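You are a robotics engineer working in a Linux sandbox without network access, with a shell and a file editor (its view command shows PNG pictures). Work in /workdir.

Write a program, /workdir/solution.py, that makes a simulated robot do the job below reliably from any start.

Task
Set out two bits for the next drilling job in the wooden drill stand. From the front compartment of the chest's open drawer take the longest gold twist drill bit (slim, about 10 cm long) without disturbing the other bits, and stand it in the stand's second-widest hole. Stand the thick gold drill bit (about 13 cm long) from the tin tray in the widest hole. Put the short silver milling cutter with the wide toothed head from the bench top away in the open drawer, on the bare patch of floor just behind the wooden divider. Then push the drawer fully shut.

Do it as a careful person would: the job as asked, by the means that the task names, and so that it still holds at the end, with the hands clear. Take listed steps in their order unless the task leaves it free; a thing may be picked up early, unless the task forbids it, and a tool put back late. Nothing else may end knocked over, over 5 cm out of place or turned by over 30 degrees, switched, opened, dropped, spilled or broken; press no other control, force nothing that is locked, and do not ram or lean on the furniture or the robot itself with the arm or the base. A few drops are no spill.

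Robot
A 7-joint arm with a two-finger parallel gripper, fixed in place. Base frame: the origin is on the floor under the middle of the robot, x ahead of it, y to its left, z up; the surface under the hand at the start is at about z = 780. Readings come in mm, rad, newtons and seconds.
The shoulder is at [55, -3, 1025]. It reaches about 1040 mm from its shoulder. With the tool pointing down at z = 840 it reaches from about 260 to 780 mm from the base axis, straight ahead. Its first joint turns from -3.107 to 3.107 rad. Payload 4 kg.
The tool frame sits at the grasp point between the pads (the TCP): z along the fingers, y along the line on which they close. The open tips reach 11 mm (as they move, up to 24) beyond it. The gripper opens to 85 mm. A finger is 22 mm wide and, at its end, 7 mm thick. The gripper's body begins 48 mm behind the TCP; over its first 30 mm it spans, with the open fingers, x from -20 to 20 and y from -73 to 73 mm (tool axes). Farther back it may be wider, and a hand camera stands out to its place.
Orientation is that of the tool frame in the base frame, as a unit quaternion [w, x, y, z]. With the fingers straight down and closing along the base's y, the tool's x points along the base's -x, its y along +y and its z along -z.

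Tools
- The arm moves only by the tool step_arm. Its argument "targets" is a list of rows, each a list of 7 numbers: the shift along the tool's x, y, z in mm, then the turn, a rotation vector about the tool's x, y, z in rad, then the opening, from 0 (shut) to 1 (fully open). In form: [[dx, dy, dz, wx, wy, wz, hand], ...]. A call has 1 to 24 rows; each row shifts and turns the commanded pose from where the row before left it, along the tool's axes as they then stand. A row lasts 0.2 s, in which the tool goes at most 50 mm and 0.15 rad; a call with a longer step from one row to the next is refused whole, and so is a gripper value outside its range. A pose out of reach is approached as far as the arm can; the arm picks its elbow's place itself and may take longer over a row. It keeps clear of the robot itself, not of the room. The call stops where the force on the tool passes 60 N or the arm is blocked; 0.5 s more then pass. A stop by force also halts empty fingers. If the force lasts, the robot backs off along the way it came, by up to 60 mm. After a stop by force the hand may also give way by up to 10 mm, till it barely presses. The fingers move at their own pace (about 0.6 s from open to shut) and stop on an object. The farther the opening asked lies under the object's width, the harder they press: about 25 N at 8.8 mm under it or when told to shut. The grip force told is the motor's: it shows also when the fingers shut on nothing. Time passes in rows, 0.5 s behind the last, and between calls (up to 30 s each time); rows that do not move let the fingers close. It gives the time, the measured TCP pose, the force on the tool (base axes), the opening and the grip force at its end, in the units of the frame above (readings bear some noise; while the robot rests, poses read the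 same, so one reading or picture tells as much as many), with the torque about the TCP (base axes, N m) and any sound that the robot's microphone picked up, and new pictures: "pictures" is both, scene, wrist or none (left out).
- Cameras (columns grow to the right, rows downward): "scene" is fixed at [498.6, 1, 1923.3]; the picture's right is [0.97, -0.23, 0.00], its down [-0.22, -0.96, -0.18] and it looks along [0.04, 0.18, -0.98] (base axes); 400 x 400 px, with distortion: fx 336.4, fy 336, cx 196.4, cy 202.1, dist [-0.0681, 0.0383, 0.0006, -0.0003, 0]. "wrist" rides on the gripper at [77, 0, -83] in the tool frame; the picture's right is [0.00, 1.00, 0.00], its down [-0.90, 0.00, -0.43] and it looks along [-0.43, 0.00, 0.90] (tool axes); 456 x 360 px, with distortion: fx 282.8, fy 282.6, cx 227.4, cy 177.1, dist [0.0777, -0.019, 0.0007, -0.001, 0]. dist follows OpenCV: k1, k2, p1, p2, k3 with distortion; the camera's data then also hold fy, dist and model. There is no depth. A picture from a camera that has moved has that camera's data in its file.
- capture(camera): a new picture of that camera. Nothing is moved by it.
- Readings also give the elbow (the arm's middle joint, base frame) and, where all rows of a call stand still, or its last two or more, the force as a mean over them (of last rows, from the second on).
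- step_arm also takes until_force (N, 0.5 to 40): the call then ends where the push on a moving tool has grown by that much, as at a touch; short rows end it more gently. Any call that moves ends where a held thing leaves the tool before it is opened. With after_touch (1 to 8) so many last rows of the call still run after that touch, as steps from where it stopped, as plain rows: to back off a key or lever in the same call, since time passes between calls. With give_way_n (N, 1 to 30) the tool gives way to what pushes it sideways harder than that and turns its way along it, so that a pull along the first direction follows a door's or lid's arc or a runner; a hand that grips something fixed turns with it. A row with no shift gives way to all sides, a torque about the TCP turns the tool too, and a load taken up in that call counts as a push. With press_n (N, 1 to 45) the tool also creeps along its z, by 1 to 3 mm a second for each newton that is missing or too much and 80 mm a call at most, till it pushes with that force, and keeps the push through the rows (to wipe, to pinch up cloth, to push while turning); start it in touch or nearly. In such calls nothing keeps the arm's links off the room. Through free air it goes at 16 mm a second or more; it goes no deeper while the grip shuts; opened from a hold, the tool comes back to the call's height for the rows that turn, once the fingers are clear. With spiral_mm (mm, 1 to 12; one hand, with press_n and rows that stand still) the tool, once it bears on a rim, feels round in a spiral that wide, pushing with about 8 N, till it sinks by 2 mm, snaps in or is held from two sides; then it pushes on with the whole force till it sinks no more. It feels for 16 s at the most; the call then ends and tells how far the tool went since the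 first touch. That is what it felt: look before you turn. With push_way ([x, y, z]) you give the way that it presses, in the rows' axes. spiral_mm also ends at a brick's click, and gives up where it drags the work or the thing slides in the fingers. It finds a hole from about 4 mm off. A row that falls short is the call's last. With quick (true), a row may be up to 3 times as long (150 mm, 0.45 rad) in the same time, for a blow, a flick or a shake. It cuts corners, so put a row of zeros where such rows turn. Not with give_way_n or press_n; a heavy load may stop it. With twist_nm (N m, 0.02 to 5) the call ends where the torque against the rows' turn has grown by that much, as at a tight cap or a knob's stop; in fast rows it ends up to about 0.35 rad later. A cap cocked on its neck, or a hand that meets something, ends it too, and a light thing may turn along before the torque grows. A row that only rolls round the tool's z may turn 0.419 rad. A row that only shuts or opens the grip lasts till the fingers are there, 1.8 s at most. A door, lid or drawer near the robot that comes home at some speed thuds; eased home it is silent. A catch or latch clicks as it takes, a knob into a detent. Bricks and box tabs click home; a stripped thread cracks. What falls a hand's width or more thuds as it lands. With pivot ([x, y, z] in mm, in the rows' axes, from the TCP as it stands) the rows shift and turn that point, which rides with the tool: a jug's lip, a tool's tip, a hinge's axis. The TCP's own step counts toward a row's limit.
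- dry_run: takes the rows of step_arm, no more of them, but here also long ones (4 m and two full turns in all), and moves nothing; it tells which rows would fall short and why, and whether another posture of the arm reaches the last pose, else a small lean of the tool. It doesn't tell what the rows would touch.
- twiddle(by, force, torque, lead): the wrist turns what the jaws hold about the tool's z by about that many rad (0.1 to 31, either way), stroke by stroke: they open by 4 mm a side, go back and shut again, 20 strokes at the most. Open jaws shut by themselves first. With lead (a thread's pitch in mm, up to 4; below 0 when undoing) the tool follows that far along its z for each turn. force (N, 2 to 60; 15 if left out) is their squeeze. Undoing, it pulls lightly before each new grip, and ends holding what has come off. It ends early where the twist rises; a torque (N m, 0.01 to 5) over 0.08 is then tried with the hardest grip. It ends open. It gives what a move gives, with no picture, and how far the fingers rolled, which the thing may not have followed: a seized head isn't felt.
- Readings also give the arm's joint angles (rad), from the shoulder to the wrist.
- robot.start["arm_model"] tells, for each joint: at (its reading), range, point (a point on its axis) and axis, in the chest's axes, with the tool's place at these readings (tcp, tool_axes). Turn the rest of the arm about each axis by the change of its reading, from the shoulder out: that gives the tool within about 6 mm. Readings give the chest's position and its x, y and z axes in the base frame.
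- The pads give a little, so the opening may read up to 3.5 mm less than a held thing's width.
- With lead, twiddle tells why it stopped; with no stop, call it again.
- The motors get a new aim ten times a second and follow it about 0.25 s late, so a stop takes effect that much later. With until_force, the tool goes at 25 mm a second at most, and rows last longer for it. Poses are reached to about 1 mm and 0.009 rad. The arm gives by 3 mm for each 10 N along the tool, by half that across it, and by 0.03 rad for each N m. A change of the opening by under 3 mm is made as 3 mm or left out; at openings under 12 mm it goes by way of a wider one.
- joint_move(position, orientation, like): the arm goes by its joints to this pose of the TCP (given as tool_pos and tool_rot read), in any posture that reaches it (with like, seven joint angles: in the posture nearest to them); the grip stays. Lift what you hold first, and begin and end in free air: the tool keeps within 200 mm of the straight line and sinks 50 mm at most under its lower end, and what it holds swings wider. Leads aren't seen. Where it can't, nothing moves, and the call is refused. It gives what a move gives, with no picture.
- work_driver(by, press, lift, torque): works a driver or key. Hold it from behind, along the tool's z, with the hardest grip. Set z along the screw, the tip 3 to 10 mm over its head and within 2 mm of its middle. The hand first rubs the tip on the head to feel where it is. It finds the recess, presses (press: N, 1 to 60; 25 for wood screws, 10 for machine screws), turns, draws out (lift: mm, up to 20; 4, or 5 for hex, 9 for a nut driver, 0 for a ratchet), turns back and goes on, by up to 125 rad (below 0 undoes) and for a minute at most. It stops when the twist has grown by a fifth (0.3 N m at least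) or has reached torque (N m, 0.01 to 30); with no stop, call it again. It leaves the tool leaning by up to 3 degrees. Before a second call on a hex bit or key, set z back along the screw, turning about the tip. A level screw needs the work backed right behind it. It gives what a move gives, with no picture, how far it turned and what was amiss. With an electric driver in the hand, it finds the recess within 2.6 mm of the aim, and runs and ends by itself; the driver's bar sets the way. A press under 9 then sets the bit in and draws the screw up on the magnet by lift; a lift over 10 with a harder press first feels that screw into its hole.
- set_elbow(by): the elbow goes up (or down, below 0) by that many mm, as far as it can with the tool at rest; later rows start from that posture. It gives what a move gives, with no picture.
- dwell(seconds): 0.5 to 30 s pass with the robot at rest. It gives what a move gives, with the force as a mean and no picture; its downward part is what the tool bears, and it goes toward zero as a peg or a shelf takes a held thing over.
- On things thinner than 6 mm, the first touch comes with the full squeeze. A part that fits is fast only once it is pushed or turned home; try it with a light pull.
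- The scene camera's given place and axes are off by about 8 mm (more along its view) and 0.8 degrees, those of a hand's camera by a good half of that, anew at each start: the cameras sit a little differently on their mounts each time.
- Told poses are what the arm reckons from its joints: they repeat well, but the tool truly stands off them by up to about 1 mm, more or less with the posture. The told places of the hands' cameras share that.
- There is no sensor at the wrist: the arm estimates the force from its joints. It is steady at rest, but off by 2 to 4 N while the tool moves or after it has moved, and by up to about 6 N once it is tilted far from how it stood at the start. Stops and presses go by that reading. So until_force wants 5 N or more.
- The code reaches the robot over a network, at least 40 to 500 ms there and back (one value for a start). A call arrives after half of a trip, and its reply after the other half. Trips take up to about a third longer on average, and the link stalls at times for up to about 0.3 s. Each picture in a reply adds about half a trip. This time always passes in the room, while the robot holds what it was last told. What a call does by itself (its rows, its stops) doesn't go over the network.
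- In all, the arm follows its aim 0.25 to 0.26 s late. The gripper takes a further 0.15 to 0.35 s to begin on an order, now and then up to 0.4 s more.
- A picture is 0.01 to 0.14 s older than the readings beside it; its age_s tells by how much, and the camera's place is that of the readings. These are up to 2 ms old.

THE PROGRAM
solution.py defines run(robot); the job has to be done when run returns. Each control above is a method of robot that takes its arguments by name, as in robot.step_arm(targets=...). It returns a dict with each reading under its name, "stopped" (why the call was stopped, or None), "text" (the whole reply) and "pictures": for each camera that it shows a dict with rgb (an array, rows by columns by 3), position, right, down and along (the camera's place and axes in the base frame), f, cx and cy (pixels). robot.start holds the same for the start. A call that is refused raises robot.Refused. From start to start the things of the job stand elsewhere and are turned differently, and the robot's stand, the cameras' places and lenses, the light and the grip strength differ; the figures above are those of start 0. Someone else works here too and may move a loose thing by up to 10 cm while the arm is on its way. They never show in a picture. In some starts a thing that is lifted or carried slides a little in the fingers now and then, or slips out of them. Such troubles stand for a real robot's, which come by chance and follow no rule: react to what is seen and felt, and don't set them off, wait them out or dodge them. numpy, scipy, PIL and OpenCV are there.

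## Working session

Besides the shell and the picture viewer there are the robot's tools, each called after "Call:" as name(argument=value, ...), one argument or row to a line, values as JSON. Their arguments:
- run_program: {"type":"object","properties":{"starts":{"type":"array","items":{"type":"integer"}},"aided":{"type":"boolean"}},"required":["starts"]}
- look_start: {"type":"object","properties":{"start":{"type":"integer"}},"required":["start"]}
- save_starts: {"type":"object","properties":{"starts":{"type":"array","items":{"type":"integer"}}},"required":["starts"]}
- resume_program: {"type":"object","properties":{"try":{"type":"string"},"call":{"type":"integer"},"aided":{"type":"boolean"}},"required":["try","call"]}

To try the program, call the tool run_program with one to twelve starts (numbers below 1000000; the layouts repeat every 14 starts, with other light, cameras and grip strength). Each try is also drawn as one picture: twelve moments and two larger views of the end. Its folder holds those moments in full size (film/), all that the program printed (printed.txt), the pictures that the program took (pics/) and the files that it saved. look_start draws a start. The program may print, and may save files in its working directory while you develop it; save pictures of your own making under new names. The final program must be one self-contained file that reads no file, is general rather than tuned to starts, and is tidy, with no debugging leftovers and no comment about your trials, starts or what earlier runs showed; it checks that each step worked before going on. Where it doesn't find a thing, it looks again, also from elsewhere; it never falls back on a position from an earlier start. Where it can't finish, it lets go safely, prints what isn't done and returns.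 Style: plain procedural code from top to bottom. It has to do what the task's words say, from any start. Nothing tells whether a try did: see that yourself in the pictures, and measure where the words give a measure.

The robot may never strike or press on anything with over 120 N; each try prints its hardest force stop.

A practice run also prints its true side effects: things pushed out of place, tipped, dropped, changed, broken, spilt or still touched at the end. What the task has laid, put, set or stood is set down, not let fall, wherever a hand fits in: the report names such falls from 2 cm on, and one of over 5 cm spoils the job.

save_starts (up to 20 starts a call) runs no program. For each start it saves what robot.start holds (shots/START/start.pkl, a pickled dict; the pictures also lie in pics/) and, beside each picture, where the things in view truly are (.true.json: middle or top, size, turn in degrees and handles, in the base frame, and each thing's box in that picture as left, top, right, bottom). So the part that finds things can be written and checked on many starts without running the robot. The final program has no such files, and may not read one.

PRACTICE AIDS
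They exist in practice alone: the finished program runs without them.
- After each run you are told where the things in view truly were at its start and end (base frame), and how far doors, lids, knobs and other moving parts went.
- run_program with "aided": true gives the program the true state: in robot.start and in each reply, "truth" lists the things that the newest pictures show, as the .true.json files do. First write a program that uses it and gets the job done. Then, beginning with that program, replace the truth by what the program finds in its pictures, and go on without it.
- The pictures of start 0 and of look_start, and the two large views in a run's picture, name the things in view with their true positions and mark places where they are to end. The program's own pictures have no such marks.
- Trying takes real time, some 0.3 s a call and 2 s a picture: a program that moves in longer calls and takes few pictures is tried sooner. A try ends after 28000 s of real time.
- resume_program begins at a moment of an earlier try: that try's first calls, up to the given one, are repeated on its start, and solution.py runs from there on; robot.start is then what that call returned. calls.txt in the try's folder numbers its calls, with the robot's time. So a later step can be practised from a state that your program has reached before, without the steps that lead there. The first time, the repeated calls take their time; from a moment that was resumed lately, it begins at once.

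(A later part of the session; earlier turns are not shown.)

```bash
cd /workdir/dev; cat p0_head.py p1_arm.py
```

```text
"""Set two drill bits in the stand, put the cutter away in the drawer and shut the drawer.

Lengths are in mm and, unless a name says otherwise, in the robot's base frame. A pose is a
pair (position of the TCP, rotation matrix of the tool). Everything is found with the hand camera.
"""
import heapq
import itertools
from types import SimpleNamespace as Record

import cv2
import numpy as np
from scipy.ndimage import distance_transform_edt, gaussian_filter, map_coordinates
from scipy.optimize import least_squares
from scipy.spatial.transform import Rotation

UP = np.array([0.0, 0.0, 1.0])
BASE = Record(origin=np.zeros(3), axes=np.eye(3))
BENCH, BENCH_EDGE = 780.0, 190.0

# The hand, in the tool frame.
CAMERA_PLACE = np.array([77.0, 0.0, -83.0])
CAMERA_AXES = np.array([[0.0, -0.90296, -0.42972], [1.0, 0.0, 0.0], [0.0, -0.42972, 0.90296]])
FULL_OPENING = 85.0
FINGER_HALF_WIDTH = 11.0

# The drawer, in its own frame: origin at the middle of the front panel's upper outer edge,
# x into the drawer, y to the left, z up.
PANEL_TOP, PANEL_HALF_WIDTH, PANEL_HEIGHT = BENCH + 359.0, 130.5, 142.0
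INNER_FRONT, INNER_HALF_WIDTH, RIM, FLOOR = 22.0, 120.0, -4.0, -134.0
DEPTHS, ACROSS = np.arange(90.0, 250.0), np.arange(-112.0, 113.0)  # the part of its floor that is mapped

# The stand: a block with a row of five holes.
STAND_LENGTH, STAND_WIDTH, STAND_HEIGHT = 150.0, 50.0, 40.0
HOLE_PITCH, HOLE_DEPTH, HOLE_RADII = 30.0, 30.0, (5.25, 4.25, 3.45)
ENTRY_LEAN = 15.0  # degrees by which a bit leans while its butt finds the hole

# The things to move. Lengths along them count from the butt, the end of the shank; a thing's frame
# has its origin in its middle and x towards its tip or head. A bit is gold from its collar to its point.
# The fingers come with an opening of jaws and reach down to depth below its axis.
SLIM = Record(name="slim gold bit", length=95.0, radius=3.4, girth=4.0, collar=23.6, point=94.3,
              grip_at=55.0, jaws=17.0, depth=3.5, hole=1, least_score=0.45, gold_widths=(5.6, 7.6))
THICK = Record(name="thick gold bit", length=133.0, radius=5.0, girth=5.5, collar=47.5, point=131.5,
               grip_at=60.0, jaws=22.0, depth=3.2, hole=0, least_score=0.28, gold_widths=(7.3, 12.0))
CUTTER = Record(name="milling cutter", length=68.0, radius=6.0, girth=10.0,
                grip_at=33.0, jaws=26.0, depth=5.0, least_score=0.21)
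BUTT_ROUNDING = 1.0  # by so much the outline of a butt falls short of the shank's radius

W = Record()  # the robot, its latest readings and what is known of the room


class Failed(Exception):
    """A step did not work."""


class NoRoom(Failed):
    """The arm cannot get there, or not clear of the room."""


# ---------------------------------------------------------------- geometry

def unit(v):
    return v / np.linalg.norm(v, axis=-1, keepdims=True)


def turn(axis, degrees):
    return Rotation.from_rotvec(np.radians(degrees) * np.asarray(axis, float)).as_matrix()


def rotation_vector(matrix):
    return Rotation.from_matrix(matrix).as_rotvec()


def heading_of(v):
    return np.degrees(np.arctan2(v[1], v[0]))


def level(heading):
    return turn(UP, heading)[:, 0]


def attitude(heading, lean=0.0, side=0.0):
    """Fingers down and camera towards the heading; lean swings the fingers that way, side across it."""
    return turn(UP, heading) @ np.diag([1.0, -1.0, -1.0]) @ turn([1, 0, 0], side) @ turn([0, 1, 0], lean)


def tip_reach(opening):
    """How far the fingertips stand beyond the TCP; they swing on an arc as they close."""
    return -32.5 + np.sqrt(57.0 ** 2 - (opening / 2 - 5.8) ** 2)


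def to_base(frame, local):
    return frame.origin + np.asarray(local, float) @ frame.axes.T


def to_local(frame, points):
    return (np.asarray(points, float) - frame.origin) @ frame.axes


def in_drawer(point):
    return point[2] > PANEL_TOP + FLOOR - 20


def hole_place(hole):
    """Where a hole, counted from the widest, lies in the stand's frame."""
    return np.array([(2 - hole) * HOLE_PITCH, 0.0, 0.0])

# ---------------------------------------------------------------- the arm and its clearance

def arm_model(start):
    model, chest = start["arm_model"], np.array(start["chest position"])
    axes = np.array(start["chest axes"]).T
    return Record(at=np.array(model["at"]), range=np.array(model["range"]),
                  points=np.array(model["point"]) @ axes.T + chest, axes=unit(np.array(model["axis"]) @ axes.T),
                  tcp=axes @ model["tcp"] + chest,
                  tool=Rotation.from_matrix(axes @ np.array(model["tool_axes"]).T).as_matrix())


def forward(joints):
    """TCP, tool axes, joint points and joint axes for a stack of postures."""
    joints = np.atleast_2d(joints)
    count = len(joints)
    own = Rotation.from_rotvec(((joints - W.arm.at)[..., None] * W.arm.axes).reshape(-1, 3))
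    own = own.as_matrix().reshape(count, 7, 3, 3)
    rot, shift = np.tile(np.eye(3), (count, 1, 1)), np.zeros((count, 3))
    points, axes = np.zeros((count, 7, 3)), np.zeros((count, 7, 3))
    for i in range(7):
        points[:, i] = rot @ W.arm.points[i] + shift
        axes[:, i] = rot @ W.arm.axes[i]
        rot = rot @ own[:, i]
        shift = points[:, i] - rot @ W.arm.points[i]
    return rot @ W.arm.tcp + shift, rot @ W.arm.tool, points, axes


def solve_posture(position, rot, seed):
    """The elbow-up posture near the seed that reaches the pose, or None."""
    joints, used = np.array(seed, float), [0, 1, 3, 4, 5, 6]
    joints[0] -= joints[2]
    joints[2] = 0.0
    for _ in range(30):
        tcp, tool, points, axes = (part[0] for part in forward(joints))
        error = np.r_[(position - tcp) / 300, rotation_vector(rot @ tool.T)]
        if np.abs(error).max() < 1e-3:
            return joints if joints[3] > 0 else None
        jacobian = np.vstack([np.cross(axes, tcp - points).T / 300, axes.T])[:, used]
        step = jacobian.T @ np.linalg.solve(jacobian @ jacobian.T + 1e-4 * np.eye(6), error)
        joints[used] += step * min(1.0, 0.6 / np.abs(step).max())
    return None


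def joint_margin(joints):
    return min((joints - W.arm.range[:, 0]).min(), (W.arm.range[:, 1] - joints).min())


def postures(position, rot):
    """The postures (wrist flipped or not) that reach the pose within the joints' ranges."""
    wrist = position - 309.0 * rot[:, 2] - W.arm.points[0]
    joints = solve_posture(position, rot, [np.arctan2(wrist[1], wrist[0]), 0.4, 0, 1.4, 0.1, 1.0, 0])
    if joints is None:
        return []
    flipped = joints + [0, 0, 0, 0, np.pi, -2 * joints[5], np.pi]
    wrapped = [(q + np.pi) % (2 * np.pi) - np.pi for q in (joints, flipped)]
    return [q for q in wrapped if joint_margin(q) > 0.06 and (q[5] > 0 or abs(q[4]) < 2)]


def hand_balls(opening):
    """Balls (x, y, z, radius) in the tool frame that cover the hand, save for its fingertips."""
    half = opening / 2
    balls = [(0, 0, z, r) for z, r in ((-88, 40), (-120, 39), (-155, 39), (-190, 39), (-225, 39), (-265, 45), (-309, 55))]
    balls += [(84, 0, -100, 20), (60, 0, -120, 15), (66, 0, -152, 15)]
    for s in (-1, 1):
        balls += [(66, 33 * s, -152, 15), (-52, 10 * s, -96, 9), (-52, 10 * s, -119, 9)]
        for x in (-7, 7):
            balls += [(x, s * (53 + half / 4), -72, 11), (x, s * (36 + half / 2), -50, 12), (x, s * (17 + half), -27, 12)]
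    return np.array(balls, float)


def tip_balls(opening, held):
    """Balls that cover the fingertips and what they hold."""
    half, reach = opening / 2, tip_reach(opening)
    balls = [(x * wide, s * (half + out), reach - back, r) for x in (-1, 1) for s in (-1, 1)
             for wide, out, back, r in ((7, 3, 4, 4), (4, 6, 16, 7.5), (4, 6, 28, 7.5))]
    if held is not None:
        balls += [(*(held.butt + s * held.along), held.kind.girth) for s in np.linspace(0, held.kind.length, 12)]
    return np.array(balls, float)


def chest_boxes(hollow):
    """The chest as boxes (frame, low corner, high corner); hollow leaves the drawer's inside free."""
    if W.drawer is None:
        return []
    wide, gap = PANEL_HALF_WIDTH, W.drawer.out
    parts = [((gap, -150, 6), (gap + 400, 150, 270)), ((gap, -150, -400), (gap + 400, 150, -PANEL_HEIGHT)),
             ((gap - 33, -65, 88), (gap, 65, 100)),  # the handle of the drawer above
             ((-33, -65, -59), (0, 65, -47))]  # the drawer's own handle
    if hollow:
        parts += [((0, -wide, -PANEL_HEIGHT), (INNER_FRONT, wide, RIM)),
                  ((0, -wide, -PANEL_HEIGHT), (gap + 400, -INNER_HALF_WIDTH, RIM)),
                  ((0, INNER_HALF_WIDTH, -PANEL_HEIGHT), (gap + 400, wide, RIM))]
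    else:
        parts += [((0, -wide, -PANEL_HEIGHT), (gap + 400, wide, 0))]
    return [(W.drawer, low, high) for low, high in parts]


def obstacles(working):
    """What no part of the hand may touch, and the surfaces that its fingertips may touch at work."""
    walls, floors = chest_boxes(hollow=working), [(BASE, (-2000, -2000, 0), (2000, 2000, BENCH + 12))]
    if W.drawer is not None:
        walls.append((W.drawer, (W.drawer.out, -2000, -400), (2000, 2000, -120)))  # things at the back of the bench
        floors.append((W.drawer, (0, -PANEL_HALF_WIDTH, -PANEL_HEIGHT), (600, PANEL_HALF_WIDTH, FLOOR + 25)))
    if W.stand is not None:
        corner = np.array([STAND_LENGTH / 2, STAND_WIDTH / 2, 0])
        floors.append((W.stand, -corner - STAND_HEIGHT * UP, corner))
        walls += [(W.stand, hole_place(hole) - (4, 4, 0), hole_place(hole) + (4, 4, height)) for hole, height in W.standing.items()]
    return walls, floors


def ball_clearance(centres, radii, boxes):
    gaps = np.full(centres.shape[:-1], np.inf)
    for frame, low, high in boxes:
        local = to_local(frame, centres)
        outside = np.maximum(np.array(low) - local, local - np.array(high))
        distance = np.linalg.norm(np.maximum(outside, 0), axis=-1) + np.minimum(outside.max(-1), 0)
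        gaps = np.minimum(gaps, distance - radii)
    return gaps.min()


def hand_clearance(tcp, tool, opening, held, working):
    """Least distance of the hand from the room, over a stack of poses."""
    walls, floors = obstacles(working)
    parts = ((hand_balls(opening), walls + floors), (tip_balls(opening, held), walls if working else walls + floors))
    return min(ball_clearance(tcp[:, None] + np.einsum("nij,kj->nki", tool, balls[:, :3]), balls[:, 3], boxes)
               for balls, boxes in parts)


def forearm_clearance(joints):
    points = forward(joints)[2]
    centres = points[:, None, 3] + np.linspace(0, 1, 7)[:, None] * (points[:, None, 5] - points[:, None, 3])
    return ball_clearance(centres, 52.0, sum(obstacles(False), []))


def clearance(joints):
    """Least distance of the arm, with the hand as it is, from the room, over a stack of postures."""
    tcp, tool, _, _ = forward(joints)
    return min(hand_clearance(tcp, tool, W.opening, W.held, False), forearm_clearance(joints))


def between(poses):
    """The poses and some on the straight ways between them, as stacks of positions and axes."""
    tcp, tool = [poses[0][0]], [poses[0][1]]
    for (here, axes), (position, rot) in zip(poses, poses[1:]):
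        shares = np.arange(1, 4)[:, None] / 3
        tcp += list(here + shares * (position - here))
        tool += list(axes @ Rotation.from_rotvec(shares * rotation_vector(axes.T @ rot)).as_matrix())
    return np.array(tcp), np.array(tool)


def follow(joints, poses):
    """The postures that the arm passes from this one through the poses, or None if it can't."""
    path = [joints]
    for position, rot in poses:
        joints = solve_posture(position, rot, joints)
        if joints is None or joint_margin(joints) < 0.04 or joints[5] * path[0][5] < 0.04 or np.abs(joints - path[-1]).max() > 1:
            return None
        path.append(joints)


def choose(plans, opening, held=None):
    """The plan that leaves hand and arm the most room for its cost, with the posture that it begins in.

    A plan holds poses, of which the first lies in free air, and a cost.
    """
    for plan in plans:
        tcp, tool = between(plan.poses)
        plan.room = min(hand_clearance(tcp, tool, opening, held, True), hand_clearance(tcp[:1], tool[:1], opening, held, False) - 12, 20)
        plan.merit = 7 * np.sqrt(max(plan.room, 0)) - plan.cost
    best, best_score = None, -np.inf
    for plan in sorted((plan for plan in plans if plan.room > 0), key=lambda plan: -plan.merit):
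        if plan.merit <= best_score:
            break
        for joints in postures(*plan.poses[0]):
            path = follow(joints, plan.poses)
            if path is None or forearm_clearance(path) < 15:
                continue
            cramped = max(0.25 - min(map(joint_margin, path)), 0) + max(0.4 - np.abs(path[:, 5]).min(), 0)
            score = plan.merit - 40 * cramped - 5 * (joints[5] < 0) - 3 * (abs(joints[4]) > 2)
            if score > best_score and route(W.joints, joints):
                best, best_score, plan.joints = plan, score, joints
    if best is None:
        raise NoRoom("the arm has no room there")
    return best


def leg_length(start, goal):
    return np.linalg.norm((goal - start) * [2, 2, 1, 2, 1, 1, 0.3]) + 0.3


def edge_risk(x):
    """The more, the nearer to the bench's edge the hand takes its load."""
    return 0.0 if W.held is None else max(BENCH_EDGE + 110 - x, 0) / 40


def leg_risk(start, goal, wanted):
    path = np.linspace(start, goal, int(np.abs(goal - start).max() / 0.05) + 2)
    return np.inf if clearance(path) < wanted else edge_risk(forward(path)[0][:, 0].min())


def route(start, goal):
    """Postures that lead clear of the room from start to goal, raised ones if need be; none if there is no way.

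    The wrist is bent over to its other side only in the plane of the arm, where it does so smoothly.
    """
    wanted = min(25.0, clearance(np.array([start, goal])) - 3)
    flips = start[5] * goal[5] < 0
    if not flips and leg_risk(start, goal, wanted) == 0:
        return [goal]
    stops = [start, goal]
    if min(start[5], goal[5]) < 0:
        stops += [np.array([azimuth, 0.15, 0, 2.0, 0, wrist, 0]) for azimuth in (0.85, 1.1, 1.4, -0.7) for wrist in (0.45, -0.45)]
    ends = [q if q[5] > 0 else np.array([np.clip(q[0], -0.7, 1.1), 0, 0, 0, 0, 0, 0]) for q in (start, goal)]
    for middle in np.linspace(*ends, 3):
        for shoulder, elbow, wrist in ((-0.3, 1.55, 1.4), (-0.25, 1.9, 1.2), (0.1, 1.9, 0.8), (0.1, 1.2, 1.4), (0.4, 1.4, 1.1)):
            stops += [np.array([middle[0], shoulder, 0, elbow, bend, wrist, middle[6]]) for bend in {0.0, middle[4]}]
    stops = stops[:2] + [q for q in stops[2:] if clearance(q) >= wanted]
    queue, done = [(0.0, [0], True)], set()
    while queue:
        cost, way, checked = heapq.heappop(queue)
        if way[-1] in done or cost == np.inf:
            continue
        if not checked:
            heapq.heappush(queue, (cost + leg_risk(stops[way[-2]], stops[way[-1]], wanted), way, True))
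            continue
        if way[-1] == 1:
            return [stops[i] for i in way[1:]]
        done.add(way[-1])
        a = stops[way[-1]]
        for i, b in enumerate(stops):
            if i not in done and (a[5] * b[5] > 0 or np.allclose(np.delete(a, 5), np.delete(b, 5))):
                heapq.heappush(queue, (cost + leg_length(a, b), way + [i], False))
    return []


# ---------------------------------------------------------------- moving

def note(reply):
    """Keep the readings. The camera's place is the finer record of the pose, so it is preferred."""
    w, x, y, z = reply["tool_rot"]
    W.rot = Rotation.from_quat([x, y, z, w]).as_matrix()
    W.position = np.array(reply["tool_pos"]) + W.offset
    W.joints, W.opening = np.array(reply["joint angles"]), reply["opening"]
    W.force, W.stopped = np.array(reply["ft_force"]), reply["stopped"]
    picture = (reply.get("pictures") or {}).get("wrist")
    if picture is not None:
        W.rot = told_axes(picture) @ CAMERA_AXES.T
        W.position = picture["position"] - W.rot @ CAMERA_PLACE
        W.offset += 0.3 * (W.position - reply["tool_pos"] - W.offset)
    return reply


def told_axes(picture):
    return Rotation.from_matrix(np.array([picture["right"], picture["down"], picture["along"]]).T).as_matrix()


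def still_rows(count):
    return [[0.0] * 6 + [W.hand]] * count


def set_opening(opening):
    W.hand = float(np.clip(opening / FULL_OPENING, 0, 1))
    note(W.robot.step_arm(targets=still_rows(3)))


def holding(kind):
    return W.hand == 0 and 2 * kind.radius - 3.5 < W.opening < 2 * kind.radius + 1.5


def move_through(poses, speed=200.0, **options):
    """Go straight from pose to pose. Tells whether a touch or a stop ended the move."""
    rows, places, here, axes = [], [], W.position, W.rot
    for position, rot in poses:
        shift, swing = position - here, rotation_vector(axes.T @ rot)
        count = int(np.ceil(max(np.linalg.norm(shift) / (0.2 * speed), np.linalg.norm(swing) / 0.13, 1)))
        for i in range(count):
            turned = axes @ Rotation.from_rotvec(swing * i / count).as_matrix()
            rows.append([*(turned.T @ shift / count).tolist(), *(swing / count).tolist(), W.hand])
            places.append(here + shift * (i + 1) / count)
        here, axes = position, rot
    for i in range(0, len(rows), 24):
        note(W.robot.step_arm(targets=rows[i:i + 24], **options))
        if W.held is not None and not holding(W.held.kind):
            raise Failed(f"the {W.held.kind.name} slipped out")
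        if W.stopped:
            return True
        if np.linalg.norm(W.position - places[i:i + 24][-1]) > 20:
            raise NoRoom("the arm did not reach its pose")
    return False


def move(position, rot=None, speed=200.0, **options):
    return move_through([(position, W.rot if rot is None else rot)], speed, **options)


def glide_through(poses, speed=200.0):
    """A move through free air, which has to arrive."""
    if move_through(poses, speed) or np.linalg.norm(W.position - poses[-1][0]) > 4 and move_through(poses[-1:], speed):
        raise Failed(f"the arm was {W.stopped}")


def glide(position, rot=None, speed=200.0):
    glide_through([(position, W.rot if rot is None else rot)], speed)


def jump(joints):
    """Go to a posture by the joints. Tells whether the arm found a way."""
    tcp, tool, _, _ = forward(joints)
    x, y, z, w = Rotation.from_matrix(tool[0]).as_quat().tolist()
    try:
        reply = W.robot.joint_move(position=(tcp[0] - W.offset).tolist(), orientation=[w, x, y, z], like=joints.tolist())
    except W.robot.Refused:
        return False
    return not note(reply)["stopped"]


def way_to(goal):
    """Poses through free air to a posture: the tool follows the way that an even turn of the joints gives it."""
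    here, poses = W.joints, []
    for stop in route(here, goal):
        tcp, tool, _, _ = forward(np.linspace(here, stop, 30))
        length = np.linalg.norm(np.diff(tcp, axis=0), axis=1).max() / 38
        angle = Rotation.from_matrix(tool[:-1].transpose(0, 2, 1) @ tool[1:]).magnitude().max() / 0.125
        tcp, tool, _, _ = forward(np.linspace(here, stop, int(29 * max(length, angle)) + 2)[1:])
        poses += zip(tcp, tool)
        here = stop
    if not poses:
        raise NoRoom("the arm finds no way there")
    return poses


def travel(goal):
    """Go to a posture. The arm picks its own joints on the way; where these run out, plan anew."""
    for tries_left in (2, 1, 0):
        try:
            glide_through(way_to(goal))
            break
        except NoRoom:
            DEBUG('REPLAN', W.joints, goal)
            if not tries_left:
                raise
    if abs(W.joints[2]) > 0.2 and abs(W.joints[1]) > 0.2:
        note(W.robot.set_elbow(by=100))
```

```bash
cd /workdir/dev; cat p2_see.py p3_find.py
```

```text
# ---------------------------------------------------------------- pictures

def look():
    """A picture from the hand camera at rest, as logarithms of its colours, with the hand's pose."""
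    return view_of(note(W.robot.step_arm(targets=still_rows(3), pictures="wrist"))["pictures"]["wrist"])


def view_of(picture):
    colours = np.log(picture["rgb"].astype(np.float32) + 12)
    return Record(colours=colours, origin=W.position, axes=W.rot, opening=W.opening, held=W.held)


def camera_of(view):
    """Place and axes of the camera, with the correction for how it sits on its mount."""
    axes = CAMERA_AXES @ Rotation.from_rotvec(np.radians(W.mount[3:])).as_matrix()
    return to_base(view, CAMERA_PLACE + W.mount[:3]), view.axes @ axes


def project(view, points):
    """Pixels (column, row) of points; those far outside the field of view land off the picture."""
    place, axes = camera_of(view)
    local = (points - place) @ axes
    depth = np.maximum(local[..., 2], 0.7 * np.hypot(local[..., 0], local[..., 1]) + 1e-6)
    x, y = local[..., 0] / depth, local[..., 1] / depth
    k1, k2, p1, p2, k3 = W.lens["dist"]
    r = x * x + y * y
    gain = 1 + r * (k1 + r * (k2 + r * k3))
    return np.stack([W.lens["cx"] + W.lens["f"] * (x * gain + 2 * p1 * x * y + p2 * (r + 2 * x * x)),
                     W.lens["cy"] + W.lens["fy"] * (y * gain + 2 * p2 * x * y + p1 * (r + 2 * y * y))], -1)


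def sample(image, pixels):
    flat = pixels.reshape(-1, 2)[:, ::-1].T
    layers = [map_coordinates(layer, flat, order=1, mode="nearest") for layer in np.atleast_3d(image).transpose(2, 0, 1)]
    return np.stack(layers, -1).reshape(pixels.shape[:-1] + image.shape[2:])


def free_of_hand(view, pixels):
    """Whether the pixels lie in the picture and show neither the hand nor what it holds."""
    half, reach, parts = view.opening / 2, tip_reach(view.opening), []
    for s in (-1, 1):
        finger = ((half - 1, reach + 1), (half + 8, reach + 1), (half + 15, reach - 8), (half + 15, -15), (half - 1, -15))
        link = ((half + 2, reach - 36), (half + 20, reach - 36), (20, -70), (72, -70))
        parts += [[(x, s * y, z) for x in (-wide, wide) for y, z in outline] for wide, outline in ((12, finger), (17, link))]
    if view.held is not None:
        ends = view.held.butt + np.outer((0, view.held.kind.length + 10), view.held.along)
        parts.append([end + (0, s * (view.held.kind.girth + 1), 0) for end in ends for s in (-1, 1)])
    mask = np.ones(view.colours.shape[:2], np.uint8)
    for part in parts:
        cv2.fillConvexPoly(mask, cv2.convexHull(project(view, to_base(view, part)).astype(np.int32)), 0)
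    mask[:2] = mask[-2:] = mask[:, :2] = mask[:, -2:] = 0
    return sample(mask, pixels) > 0


def edge_marks(view, points, outward, reach, polarity=0):
    """Seek the edges that lie at the points, within so many pixels across them.

    outward holds, per point, the edge's tangent and a direction across it. With polarity 1 the
    picture has to get brighter that way; with 0 any change of colour counts.
    Gives the pixels of the edges, their normals and their strengths.
    """
    pixels = project(view, points)
    tangent = unit(project(view, points + 0.1 * outward[:, 0]) - pixels)
    normal = tangent[:, ::-1] * [1, -1]
    normal *= np.sign(((project(view, points + 0.1 * outward[:, 1]) - pixels) * normal).sum(1))[:, None]
    offsets = np.arange(-reach, reach + 0.01, 0.125)
    line = pixels[:, None] + offsets[:, None] * normal[:, None]
    smooth = np.exp(gaussian_filter(view.colours, (0.7, 0.7, 0)))
    beyond, before = sample(smooth, line + 0.8 * normal[:, None]), sample(smooth, line - 0.8 * normal[:, None])
    change = (beyond - before) / (beyond + before).mean(1, keepdims=True)
    strength = polarity * change.mean(-1) if polarity else np.linalg.norm(change, axis=-1) / np.sqrt(3)
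    best = gaussian_filter(strength, (0, 2), mode="nearest").argmax(1)
    inside = (best > 0) & (best < len(offsets) - 1)
    return pixels + offsets[best, None] * normal, normal, strength[np.arange(len(best)), best] * inside


def fit_edges(model, values, reaches, spread):
    """Adjust the values so that the model's edges lie on those in the pictures.

    model(values) lists (view, points, outward, polarity); spread tells how far each value may stray.
    Gives the values and the share of the edge points that agree.
    """
    first = values = np.array(values, float)
    for reach in reaches:
        marks = [edge_marks(*edge[:3], reach, edge[3]) for edge in model(values)]
        weight = np.minimum(np.concatenate([strength for _, _, strength in marks]).clip(0) / 0.05, 1)

        def misfit(trial):
            across = [((project(view, points) - found) * normal).sum(1)
                      for (view, points, _, _), (found, normal, _) in zip(model(trial), marks)]
            return np.r_[np.concatenate(across) * weight / (0.12 * reach), (trial - first) / spread]

        result = least_squares(misfit, values, loss="soft_l1", max_nfev=30)
        values = result.x
    return values, np.mean((weight > 0.4) & (np.abs(result.fun[:len(weight)]) * 0.12 * reach < 0.8))


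def circle(centre, radius, across, along, angles):
    """Edge points of a circle in the plane of two directions, with their tangents and outward directions."""
    c, s = np.cos(np.radians(angles))[:, None], np.sin(np.radians(angles))[:, None]
    outward = c * across + s * along
    return centre + radius * outward, np.stack([c * along - s * across, outward], 1)


def line(start, end, across, count):
    """Edge points of a straight line, with their tangents and a direction across it."""
    start, end = np.array(start, float), np.array(end, float)
    return np.linspace(start, end, count), np.tile([unit(end - start), across], (count, 1, 1))


def placed(frame, edges):
    """Edges given in a frame, as one edge in the base frame."""
    points, outward = (np.concatenate(part) for part in zip(*edges))
    return to_base(frame, points), outward @ frame.axes.T


def in_sight(view, points):
    """Whether the points show in the picture, hidden neither by the hand nor by the chest."""
    seen = free_of_hand(view, project(view, points))
    bottom = [] if W.drawer is None else [(W.drawer, (0, -130, -PANEL_HEIGHT), (600, 130, FLOOR - 2))]
    for frame, low, high in chest_boxes(hollow=True) + bottom:
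        eye = to_local(frame, camera_of(view)[0])
        way = to_local(frame, points) - eye + 1e-9
        near, far = (np.array(low) - eye) / way, (np.array(high) - eye) / way
        enter, leave = np.minimum(near, far).max(-1), np.maximum(near, far).min(-1)
        seen &= (enter > leave) | (enter > 0.99) | (leave < 0)
    return seen


def top_view(view, frame, xs, ys, z):
    """The picture as it lies on a plane of the frame, a row per y, and where it is of use."""
    x, y = np.meshgrid(xs, ys)
    points = to_base(frame, np.stack([x, y, 0 * x + z], -1))
    return sample(view.colours, project(view, points)), in_sight(view, points)


def brightness(colours):
    return colours.mean(-1)


def warmth(colours):
    return colours[..., 0] - colours[..., 2]


def steeliness(colours, step):
    """High for bare steel, which is bright, cool and full of glints; step is the size of a pixel."""
    grey = brightness(colours)
    return grey - 2 * warmth(colours) + 3 * np.abs(grey - gaussian_filter(grey, 2.5 / step))


def goldness(colours, most=0.9):
    """High for gold, but not for orange wood, red paint or green plastic."""
    return np.minimum(warmth(colours), 4 * colours[..., 1] - 2 * colours[..., 0] - 2 * colours[..., 2]).clip(-0.2, most)


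def search(view, feature, pattern, centre, span, step, headings=range(0, 360, 3), size=90):
    """Seek a pattern in the level plane through the centre, up to span from it.

    pattern(mean) rates a place by the means of the feature in boxes (x from, x to, y from, y to)
    that reach up to size from it. Gives the best place as a frame, with its score.
    """
    border, half = int(size / step) + 1, int(span / step)
    grid = np.arange(-half - border, half + border + 1) * step
    colours, usable = top_view(view, Record(origin=centre, axes=BASE.axes), grid, grid, 0.0)
    best = Record(score=-np.inf)
    if usable.sum() < 20:
        return best
    image = feature(colours)
    image = np.where(usable, image - np.median(image[usable]), 0).astype(np.float32)
    for heading in headings:
        rotation = cv2.getRotationMatrix2D((half + border,) * 2, float(heading), 1.0)
        sums = cv2.integral(cv2.warpAffine(image, rotation, image.shape), sdepth=cv2.CV_32F)

        def mean(*box):
            left, right, low, high = (border + int(np.floor(side / step + 1.0)) for side in box)
            corner = lambda row, column: sums[row:row + 2 * half + 1, column:column + 2 * half + 1]
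            total = corner(high, right) - corner(low, right) - corner(high, left) + corner(low, left)
            return total / max((right - left) * (high - low), 1)

        _, score, _, place = cv2.minMaxLoc(pattern(mean))
        if score > best.score:
            axes = turn(UP, heading)
            best = Record(score=score, origin=centre + axes[:, :2] @ (np.array(place) - half) * step, axes=axes)
    return best


def weakest(*cues):
    """Rates by the weakest of the cues, and a little by the others."""
    return 0.7 * np.minimum.reduce(cues) + 0.3 * sum(cues) / len(cues)

# ---------------------------------------------------------------- finding things

def finger_edges(opening):
    """The outline of the open fingertips as the camera sees it, in the tool frame."""
    edges = []
    for s in (-1, 1):
        y = s * opening / 2
        edges += [line((-11, y, -20), (-11, y, 4), (-1, 0, 0), 14), line((-5, y, 11), (5, y, 11), (0, 0, 1), 8),
                  line((9.95, y + 1.5 * s, 9.1), (9.95, y + 5 * s, 9.1), (0.82, 0, 0.58), 5)]
    return placed(BASE, edges)


def find_camera(views):
    """Find where the camera sits from the open fingers. Gives a view that shows just them."""
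    fingers = Record(colours=np.mean([view.colours for view in views], 0), origin=BASE.origin, axes=BASE.axes)
    points, outward = finger_edges(views[0].opening)
    W.mount = np.zeros(6)
    shifts = np.mgrid[-9:9.1:0.75, -9:9.1:0.75, -9:9.1:0.75].reshape(3, -1).T
    grey = fingers.colours.mean(-1)
    beyond, before = (sample(grey, project(fingers, points + side * outward[:, 1] - shifts[:, None])) for side in (0.9, -0.9))
    W.mount[:3] = shifts[np.clip(beyond - before, -0.2, 0.5).mean(1).argmax()]

    def model(mount):
        W.mount = mount
        return [(fingers, points, outward, 1)]

    W.mount, _ = fit_edges(model, W.mount, (3, 2), np.array([5, 5, 5, 0.1, 0.1, 0.1]))
    return fingers


def stand_pattern(mean):
    """A pale block with its widest holes at the front end."""
    top = [mean(x, x + 46, y, y + 13) for x in (-70, -23, 24) for y in (-21, 8)]
    wood = np.minimum.reduce(top)
    around = [mean(-70, 70, 29, 50), mean(-70, 70, -50, -29), mean(79, 89, -22, 22), mean(-89, -79, -22, 22)]
    holes = [mean(x - r, x + r, -r, r) for x, r in ((60, 3.5), (30, 3), (0, 2.5))]
    return weakest(wood, 2 * wood - around[0] - around[1], 2 * wood - around[2] - around[3], wood - sum(holes) / 3) \
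        + 0.1 * (wood - holes[0]) - 0.1 * sum(around) / 4


def bit_pattern(mean, kind):
    """Gold flutes of the bit's length and width, and a shank that is not gold."""
    r, first, last = kind.radius, kind.collar - kind.length / 2, kind.length / 2
    beside = lambda a, b: (mean(a, b, r + 1, r + 4) + mean(a, b, -r - 4, -r - 1)) / 2
    marks = np.linspace(first, last - 5, 5)
    ridges = [mean(a, b, -r, r) - beside(a, b) for a, b in zip(marks, marks[1:])]
    flanks = [mean(first, last - 5, *band) - beside(first, last - 5) for band in ((0.55 * r, r), (-r, -0.55 * r))]
    step = mean(first, first + 10, -r, r) - mean(first - 12, first, -r, r)
    return weakest(*ridges, 1.4 * flanks[0], 1.4 * flanks[1], step) + 0.2 * step


def cutter_pattern(mean, plainness):
    """A shiny shank, a thin neck and a wide head; plainness tells how much it counts that the ground round it is even."""
    shank = [mean(a, a + 15, -4, 4) - np.maximum(mean(a, a + 15, 7, 12), mean(a, a + 15, -12, -7)) for a in (-33, -18, -3)]
    ears = [mean(25, 33, *side) - (mean(14, 22, *side) + mean(36, 42, *side)) / 2 for side in ((4, 10), (-10, -4))]
    butt = mean(-33, -25, -4, 4) - mean(-44, -36, -5, 5)
    ground = [mean(a, a + 22, *side) for a in (-34, -11, 12) for side in ((13, 21), (-21, -13))]
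    ground += [mean(-50, -40, -10, 10), mean(40, 50, -10, 10)]
    return weakest(*shank, *ears, butt) - plainness * np.ptp(ground, axis=0)


def drawer_pattern(mean):
    """The bright upper edges of the front panel and of the side walls."""
    cues = []
    for s in (-1, 1):
        half, rim, outside = sorted((0, 115 * s)), sorted((121 * s, 129 * s)), sorted((132 * s, 140 * s))
        top = mean(1, 21, *half)
        cues += [top - mean(-9, -1, *half), top - mean(24, 34, *half), mean(5, 120, *rim) - mean(5, 120, *outside)]
    return weakest(*(np.minimum(cue, 0.4) for cue in cues))


def fit_frame(frame, edges, views, reaches):
    """Shift and turn a level frame till its edges lie on those in the views. Gives it, with the share that agrees."""
    def moved(values):
        return Record(origin=frame.origin + [values[0], values[1], 0], axes=turn(UP, values[2]) @ frame.axes)

    def model(values):
        points, outward = placed(moved(values), edges)
        return [(view, points[seen], outward[seen], 0) for view, seen in shown if seen.any()]

    shown = [(view, in_sight(view, placed(frame, edges)[0] + UP)) for view in views]
    if sum(seen.sum() for _, seen in shown) < 12:
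        return frame, 0.0
    values, share = fit_edges(model, np.zeros(3), reaches, np.array([8, 8, 4]))
    return moved(values), share


def drawer_edges():
    edges = [line((x, -112, z), (x, 112, z), (1, 0, 0), 20) for x, z in ((0, 0), (INNER_FRONT, RIM))]
    for y in (-PANEL_HALF_WIDTH, -INNER_HALF_WIDTH, INNER_HALF_WIDTH, PANEL_HALF_WIDTH):
        edges.append(line((30, y, RIM), (150, y, RIM), (0, 1, 0), 14))
    return edges


def stand_edges():
    """The outline of the stand's top and of its empty holes."""
    x, y = STAND_LENGTH / 2, STAND_WIDTH / 2
    edges = [line((8 - x, s * y, 0), (x - 8, s * y, 0), (0, s, 0), 12) for s in (-1, 1)]
    edges += [line((s * x, 6 - y, 0), (s * x, y - 6, 0), (s, 0, 0), 6) for s in (-1, 1)]
    for hole, radius in enumerate(HOLE_RADII):
        if hole not in W.standing:
            edges.append(circle(hole_place(hole), radius, BASE.axes[0], BASE.axes[1], np.arange(0, 360, 30)))
    return edges


def measure_out(views):
    """How far the drawer stands out: where the lower edge of the drawer above crosses it."""
    xs, changes = np.arange(100, 300, 0.5), []
    x, y = np.meshgrid(xs, np.arange(-60, 61, 4.0))
    for view in views:
        colours = sample(view.colours, project(view, to_base(W.drawer, np.stack([x, y, 0 * x + 6], -1))))
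        changes.append(np.linalg.norm(colours[:, 8:] - colours[:, :-8], axis=-1))
    edge = np.percentile(np.concatenate(changes), 25, axis=0)
    if edge.max() < 0.3:
        raise Failed("the front of the chest is not to be seen")
    return xs[4 + edge.argmax()]


def fit_bit(bit, views):
    """Lay the outline of a bit's gold part on the pictures. Gives its frame; its height takes two of them."""
    kind = bit.kind
    stations = np.linspace(kind.collar + 3, kind.length - 9, 24) - kind.length / 2
    golden = [Record(**{**vars(view), "colours": -goldness(view.colours)[..., None]}) for view in views]

    def moved(values):
        axes = bit.axes @ turn(UP, values[3]) @ turn([0, 1, 0], values[4])
        return Record(kind=kind, origin=to_base(bit, values[:3]), axes=axes)

    def outlines(values):
        frame, edges = moved(values), []
        along = frame.axes[:, 0]
        for view in golden:
            side = unit(np.cross(along, camera_of(view)[0] - frame.origin))
            ends = frame.origin + stations[[0, -1], None] * along
            parts = [line(*(ends + s * values[5] * side), s * side, len(stations)) for s in (-1, 1)]
            collar = frame.origin + (kind.collar - kind.length / 2) * along + 0.9 * kind.radius * np.cross(side, along)
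            parts.append(line(collar - 0.4 * kind.radius * side, collar + 0.4 * kind.radius * side, -along, 5))
            edges.append((view, *placed(BASE, parts), 1))
        return edges

    def model(values):
        return [(view, points[seen], outward[seen], 1) for (view, points, outward, _), seen in zip(outlines(values), shown) if seen.any()]

    first = [0, 0, 0, 0, 0, kind.radius]
    shown = [in_sight(view, points) for view, points, _, _ in outlines(first)]
    if sum(seen.sum() for seen in shown) < 16:
        return bit
    spread = np.array([4, 4, 8, 5, 8, 1]) if len(views) > 1 else np.array([4, 4, 0.01, 5, 0.01, 1])
    values, share = fit_edges(model, first, (6, 4, 3), spread)
    DEBUG('fit', len(views), values, share)
    return moved(values)


def shank_contrast(view, kind, frame):
    """How plainly a shank shows behind the gold part of a bit in this frame."""
    collar = kind.collar - kind.length / 2
    colours, _ = top_view(view, frame, np.arange(collar - 21, collar - 3), np.arange(-kind.radius - 3, kind.radius + 3.1, 0.5), 0.0)
    across = np.median(brightness(colours), axis=1)
    return np.abs(np.diff(gaussian_filter(across, 1))).sum()


def gold_fits(view, kind, frame):
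    """Whether the gold part of the bit in this frame is as wide and, where it lies free, as long as that of its kind."""
    xs = np.arange(kind.collar - 25, kind.length + 25)
    colours, _ = top_view(view, frame, xs - kind.length / 2, np.arange(-kind.radius - 6, kind.radius + 6.1, 0.25), 0.0)
    yellow = np.exp(colours) @ [1, 1, -2]
    across = yellow[:, (xs > kind.collar + 3) & (xs < kind.length - 20)].mean(1)
    half = (across.max() + np.percentile(across, 20)) / 2
    width, length = 0.25 * np.sum(across > half), np.ptp(xs[yellow.max(0) > half])
    blur = max(np.linalg.norm(frame.origin - camera_of(view)[0]) - 280, 0) / 200
    DEBUG('   gold', width, length)
    return kind.gold_widths[0] < width < kind.gold_widths[1] + blur and (
        kind is THICK or in_drawer(frame.origin) or length < kind.length - kind.collar + 5)


def painted_out(view, kind, frame):
    """The view with a grey stroke over the thing in this frame."""
    ends = project(view, to_base(frame, [(s * kind.length / 2, 0, 0) for s in (-1, 1)]))
    thickness = int(np.linalg.norm(ends[1] - ends[0]) * 9 / kind.length) + 1
    colours = cv2.line(view.colours.copy(), *ends.astype(int).tolist(), [float(view.colours.mean())] * 3, thickness)
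    return Record(**{**vars(view), "colours": colours})


def match(kind, view, centre, span, step, headings=range(0, 360, 3)):
    """The frame in the level plane through the centre that best fits a thing of this kind, with its score."""
    if kind is CUTTER:
        feature, pattern = lambda colours: steeliness(colours, step), lambda mean: cutter_pattern(mean, 0.5 if span > 20 else 0.0)
    else:
        feature, pattern = goldness, lambda mean: bit_pattern(mean, kind)
    return Record(kind=kind, **vars(search(view, feature, pattern, centre, span, step, headings)))


def recognise(kind, view, centre, span, step=1.0):
    """The frame of the thing of this kind in the level plane through the centre, or None."""
    for _ in range(3):
        found = match(kind, view, centre, span, step)
        DEBUG('recognise', kind.name, round(found.score, 2), getattr(found, 'origin', None))
        if found.score < kind.least_score:
            break
        if kind is CUTTER:
            if in_sight(view, to_base(found, [(x, y, 0) for x in (-36, 36) for y in (-10, 10)])).all():
                return found
        elif gold_fits(view, kind, found):
            # The gold part looks alike from both ends, so the shank decides.
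            headings = heading_of(found.axes[:, 0]) + np.array([177, 180, 183])
            other = match(kind, view, to_base(found, (kind.collar - 2, 0, 0)), 10, step, headings)
            DEBUG('   shank', [(round(f.score, 2), round(float(shank_contrast(view, kind, f)), 2)) for f in (found, other)])
            return max(found, other, key=lambda frame: frame.score + 0.15 * shank_contrast(view, kind, frame))
        view = painted_out(view, kind, found)
    return None


def bare_floor(view):
    """A map of the drawer's floor, a row per mm across it, that tells where it is bare."""
    colours, usable = top_view(view, W.drawer, DEPTHS, ACROSS, FLOOR + 3)
    grey = brightness(colours)
    return usable & (gaussian_filter(np.abs(gaussian_filter(grey, 1) - gaussian_filter(grey, 4)), 1.5) < 0.04)


def find_patch(view):
    """Where to lay the cutter on the bare floor behind the divider, in the drawer's frame; None if there is no such floor."""
    bare = bare_floor(view)
    room = distance_transform_edt(np.pad(bare, 1))[1:-1, 1:-1]
    row, column = np.unravel_index(room.argmax(), room.shape)
    front = column - np.argmin(bare[row, column::-1])
    wood = np.median(warmth(top_view(view, W.drawer, DEPTHS[front] - np.arange(20), ACROSS, FLOOR + 19)[0]), axis=0)
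    right, left = row - np.argmin(bare[row::-1, column]), row + np.argmin(bare[row:, column])
    DEBUG('patch', DEPTHS[front], ACROSS[right], ACROSS[left], room.max(), wood.max() - wood.min())
    if room.max() < 20 or left - right < CUTTER.length or wood.max() - wood.min() < 0.15:
        return None
    # A little towards the drawer's middle, where the hand has more room.
    return np.array([DEPTHS[front] + 29, 0.85 * (ACROSS[left] + ACROSS[right]) / 2, FLOOR])


def patch_is_covered(view):
    """Whether something as large as the cutter lies on the patch."""
    patch = bare_floor(view)[np.ix_(np.abs(ACROSS - W.patch[1]) < 40, np.abs(DEPTHS - W.patch[0]) < 25)]
    DEBUG('covered', np.sum(patch.mean(1) < 0.8))
    return np.sum(patch.mean(1) < 0.8) > 0.6 * CUTTER.length


def hold_of(kind, tilt, slide=0.0, deeper=0.0):
    """How a thing lies in the hand, with its tip tilted so many degrees towards the wrist."""
    along = turn([0, 1, 0], tilt)[:, 0]
    crossing = np.array([0, 0, tip_reach(2 * kind.radius) - kind.depth - deeper])
    return Record(kind=kind, tilt=tilt, slide=slide, along=along, butt=crossing - (kind.grip_at - slide) * along)


def gold_rows(view):
    """The rows of the picture in which the gold part of the held bit begins and ends."""
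    kind, rows = W.held.kind, np.arange(5, 350)
    axis = W.held.butt + np.linspace(kind.length + 30, -20, 30)[:, None] * W.held.along
    middle, flank = (project(view, to_base(view, axis + (0, y, 0))) for y in (0, kind.radius))
    centre, half = np.interp(rows, middle[:, 1], middle[:, 0]), np.interp(rows, middle[:, 1], flank[:, 0] - middle[:, 0])
    gold = gaussian_filter(goldness(view.colours, 1.3), 0.8)

    def band(first, last):
        columns = centre[:, None] + half[:, None] * np.linspace(first, last, 9)
        return sample(gold, np.stack(np.broadcast_arrays(columns, rows[:, None]), -1))

    background = np.maximum(np.maximum(band(1.4, 2).mean(1), band(-2, -1.4).mean(1)) + 0.15, np.median(gold) + 0.33)
    total = np.cumsum(np.clip(np.percentile(band(-0.7, 0.7), 70, axis=1) - background, -0.25, 0.25))
    gain = total - np.minimum.accumulate(total)
    if gain.max() < 8:
        raise Failed("the bit in the hand is not to be made out")
    return rows[gain.argmax()] + 0.5, rows[total[:gain.argmax()].argmin()] + 0.5


def mark_rows(held):
    """The rows in which the camera sees the collar (where the gold begins), the tip and the butt of a held bit."""
    kind, facing = held.kind, np.cross(held.along, [0, -1, 0])
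    marks = ((kind.collar, kind.radius), (kind.point, 0.0), (0.0, kind.radius - BUTT_ROUNDING))
    return project(BASE, np.array([held.butt + up * held.along + out * facing for up, out in marks]))[:, 1]


def fit_hold(rows, drop=None):
    """How the bit lies in the hand, from the rows of its marks, and how badly these agree.

    The row of its butt and how far that hangs below the TCP, where they are known, make it exact.
    """
    def misfit(values):
        held = hold_of(W.held.kind, *values)
        errors = [*((mark_rows(held)[:len(rows)] - rows) / [1.5, 2.0, 0.3][:len(rows)]), values[2] / 0.7]
        if drop is not None:
            return errors + [(-(W.rot @ held.butt)[2] - drop) / 0.3]
        turned = (held.tilt - W.held.tilt) / 2
        return errors + [turned / np.hypot(1, turned / 2)]

    result = least_squares(misfit, [W.held.tilt, W.held.slide, 0.0])
    DEBUG('hold', np.array(rows), result.x, result.fun, W.gripped_tilt)
    held = hold_of(W.held.kind, *result.x)
    if abs(held.tilt - W.gripped_tilt) < 3:  # so small a turn may as well be an error of the camera
        held.tilt = (held.tilt + W.gripped_tilt) / 2
    return held, np.linalg.norm(result.fun)


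def butt_row(view, expected):
    """The row, near the expected one, in which the butt of the held bit ends against the pale stand."""
    rows = expected + np.arange(-18, 18.1, 0.25)
    columns = project(BASE, W.held.butt)[0] + np.arange(-2, 2.1)
    grey = sample(np.exp(view.colours).mean(-1), np.stack(np.broadcast_arrays(columns, rows[:, None]), -1)).mean(1)
    rise = gaussian_filter(grey, 4, order=1) / grey.mean()
    DEBUG('butt', rows[rise.argmax()] - expected, rise.max() * 100)
    if rise.max() < 0.006:
        raise Failed("the butt of the bit is not to be made out")
    return rows[rise.argmax()] + 0.2


def measure_hole(view, hole, centre):
    """Where the hole that is expected at the centre truly lies."""
    r = HOLE_RADII[hole]

    def model(values):
        points, outward = circle(np.r_[values[:2], centre[2]], values[2], BASE.axes[0], BASE.axes[1], np.arange(0, 360, 15))
        return [(view, points, outward, 1)]

    values, share = fit_edges(model, [*centre[:2], r], (5, 3, 1.5), np.array([4, 4, 0.5]))
    DEBUG('hole', values[:2] - centre[:2], round(values[2], 2), round(share, 2))
    if share < 0.6 or abs(values[2] - r) > 0.45:
        raise Failed("the hole is not where it was expected")
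    return np.r_[values[:2], centre[2]]


def stands(view, kind, hole):
    """Whether the picture shows the gold of the bit upright over the hole."""
    heights = np.linspace(max(kind.collar - HOLE_DEPTH, 0) + 8, kind.length - HOLE_DEPTH - 6, 20)
    points = hole + heights[:, None, None] * UP + np.arange(-3, 3.1)[:, None] * view.axes[:, 1]
    gold = goldness(view.colours)
    seen = in_sight(view, points[:, 3])
    golden = sample(gold, project(view, points)).max(1) > np.median(gold) + 0.4
    DEBUG('stands', seen.sum(), golden[seen].mean())
    return seen.sum() >= 5 and golden[seen].mean() > 0.75
```

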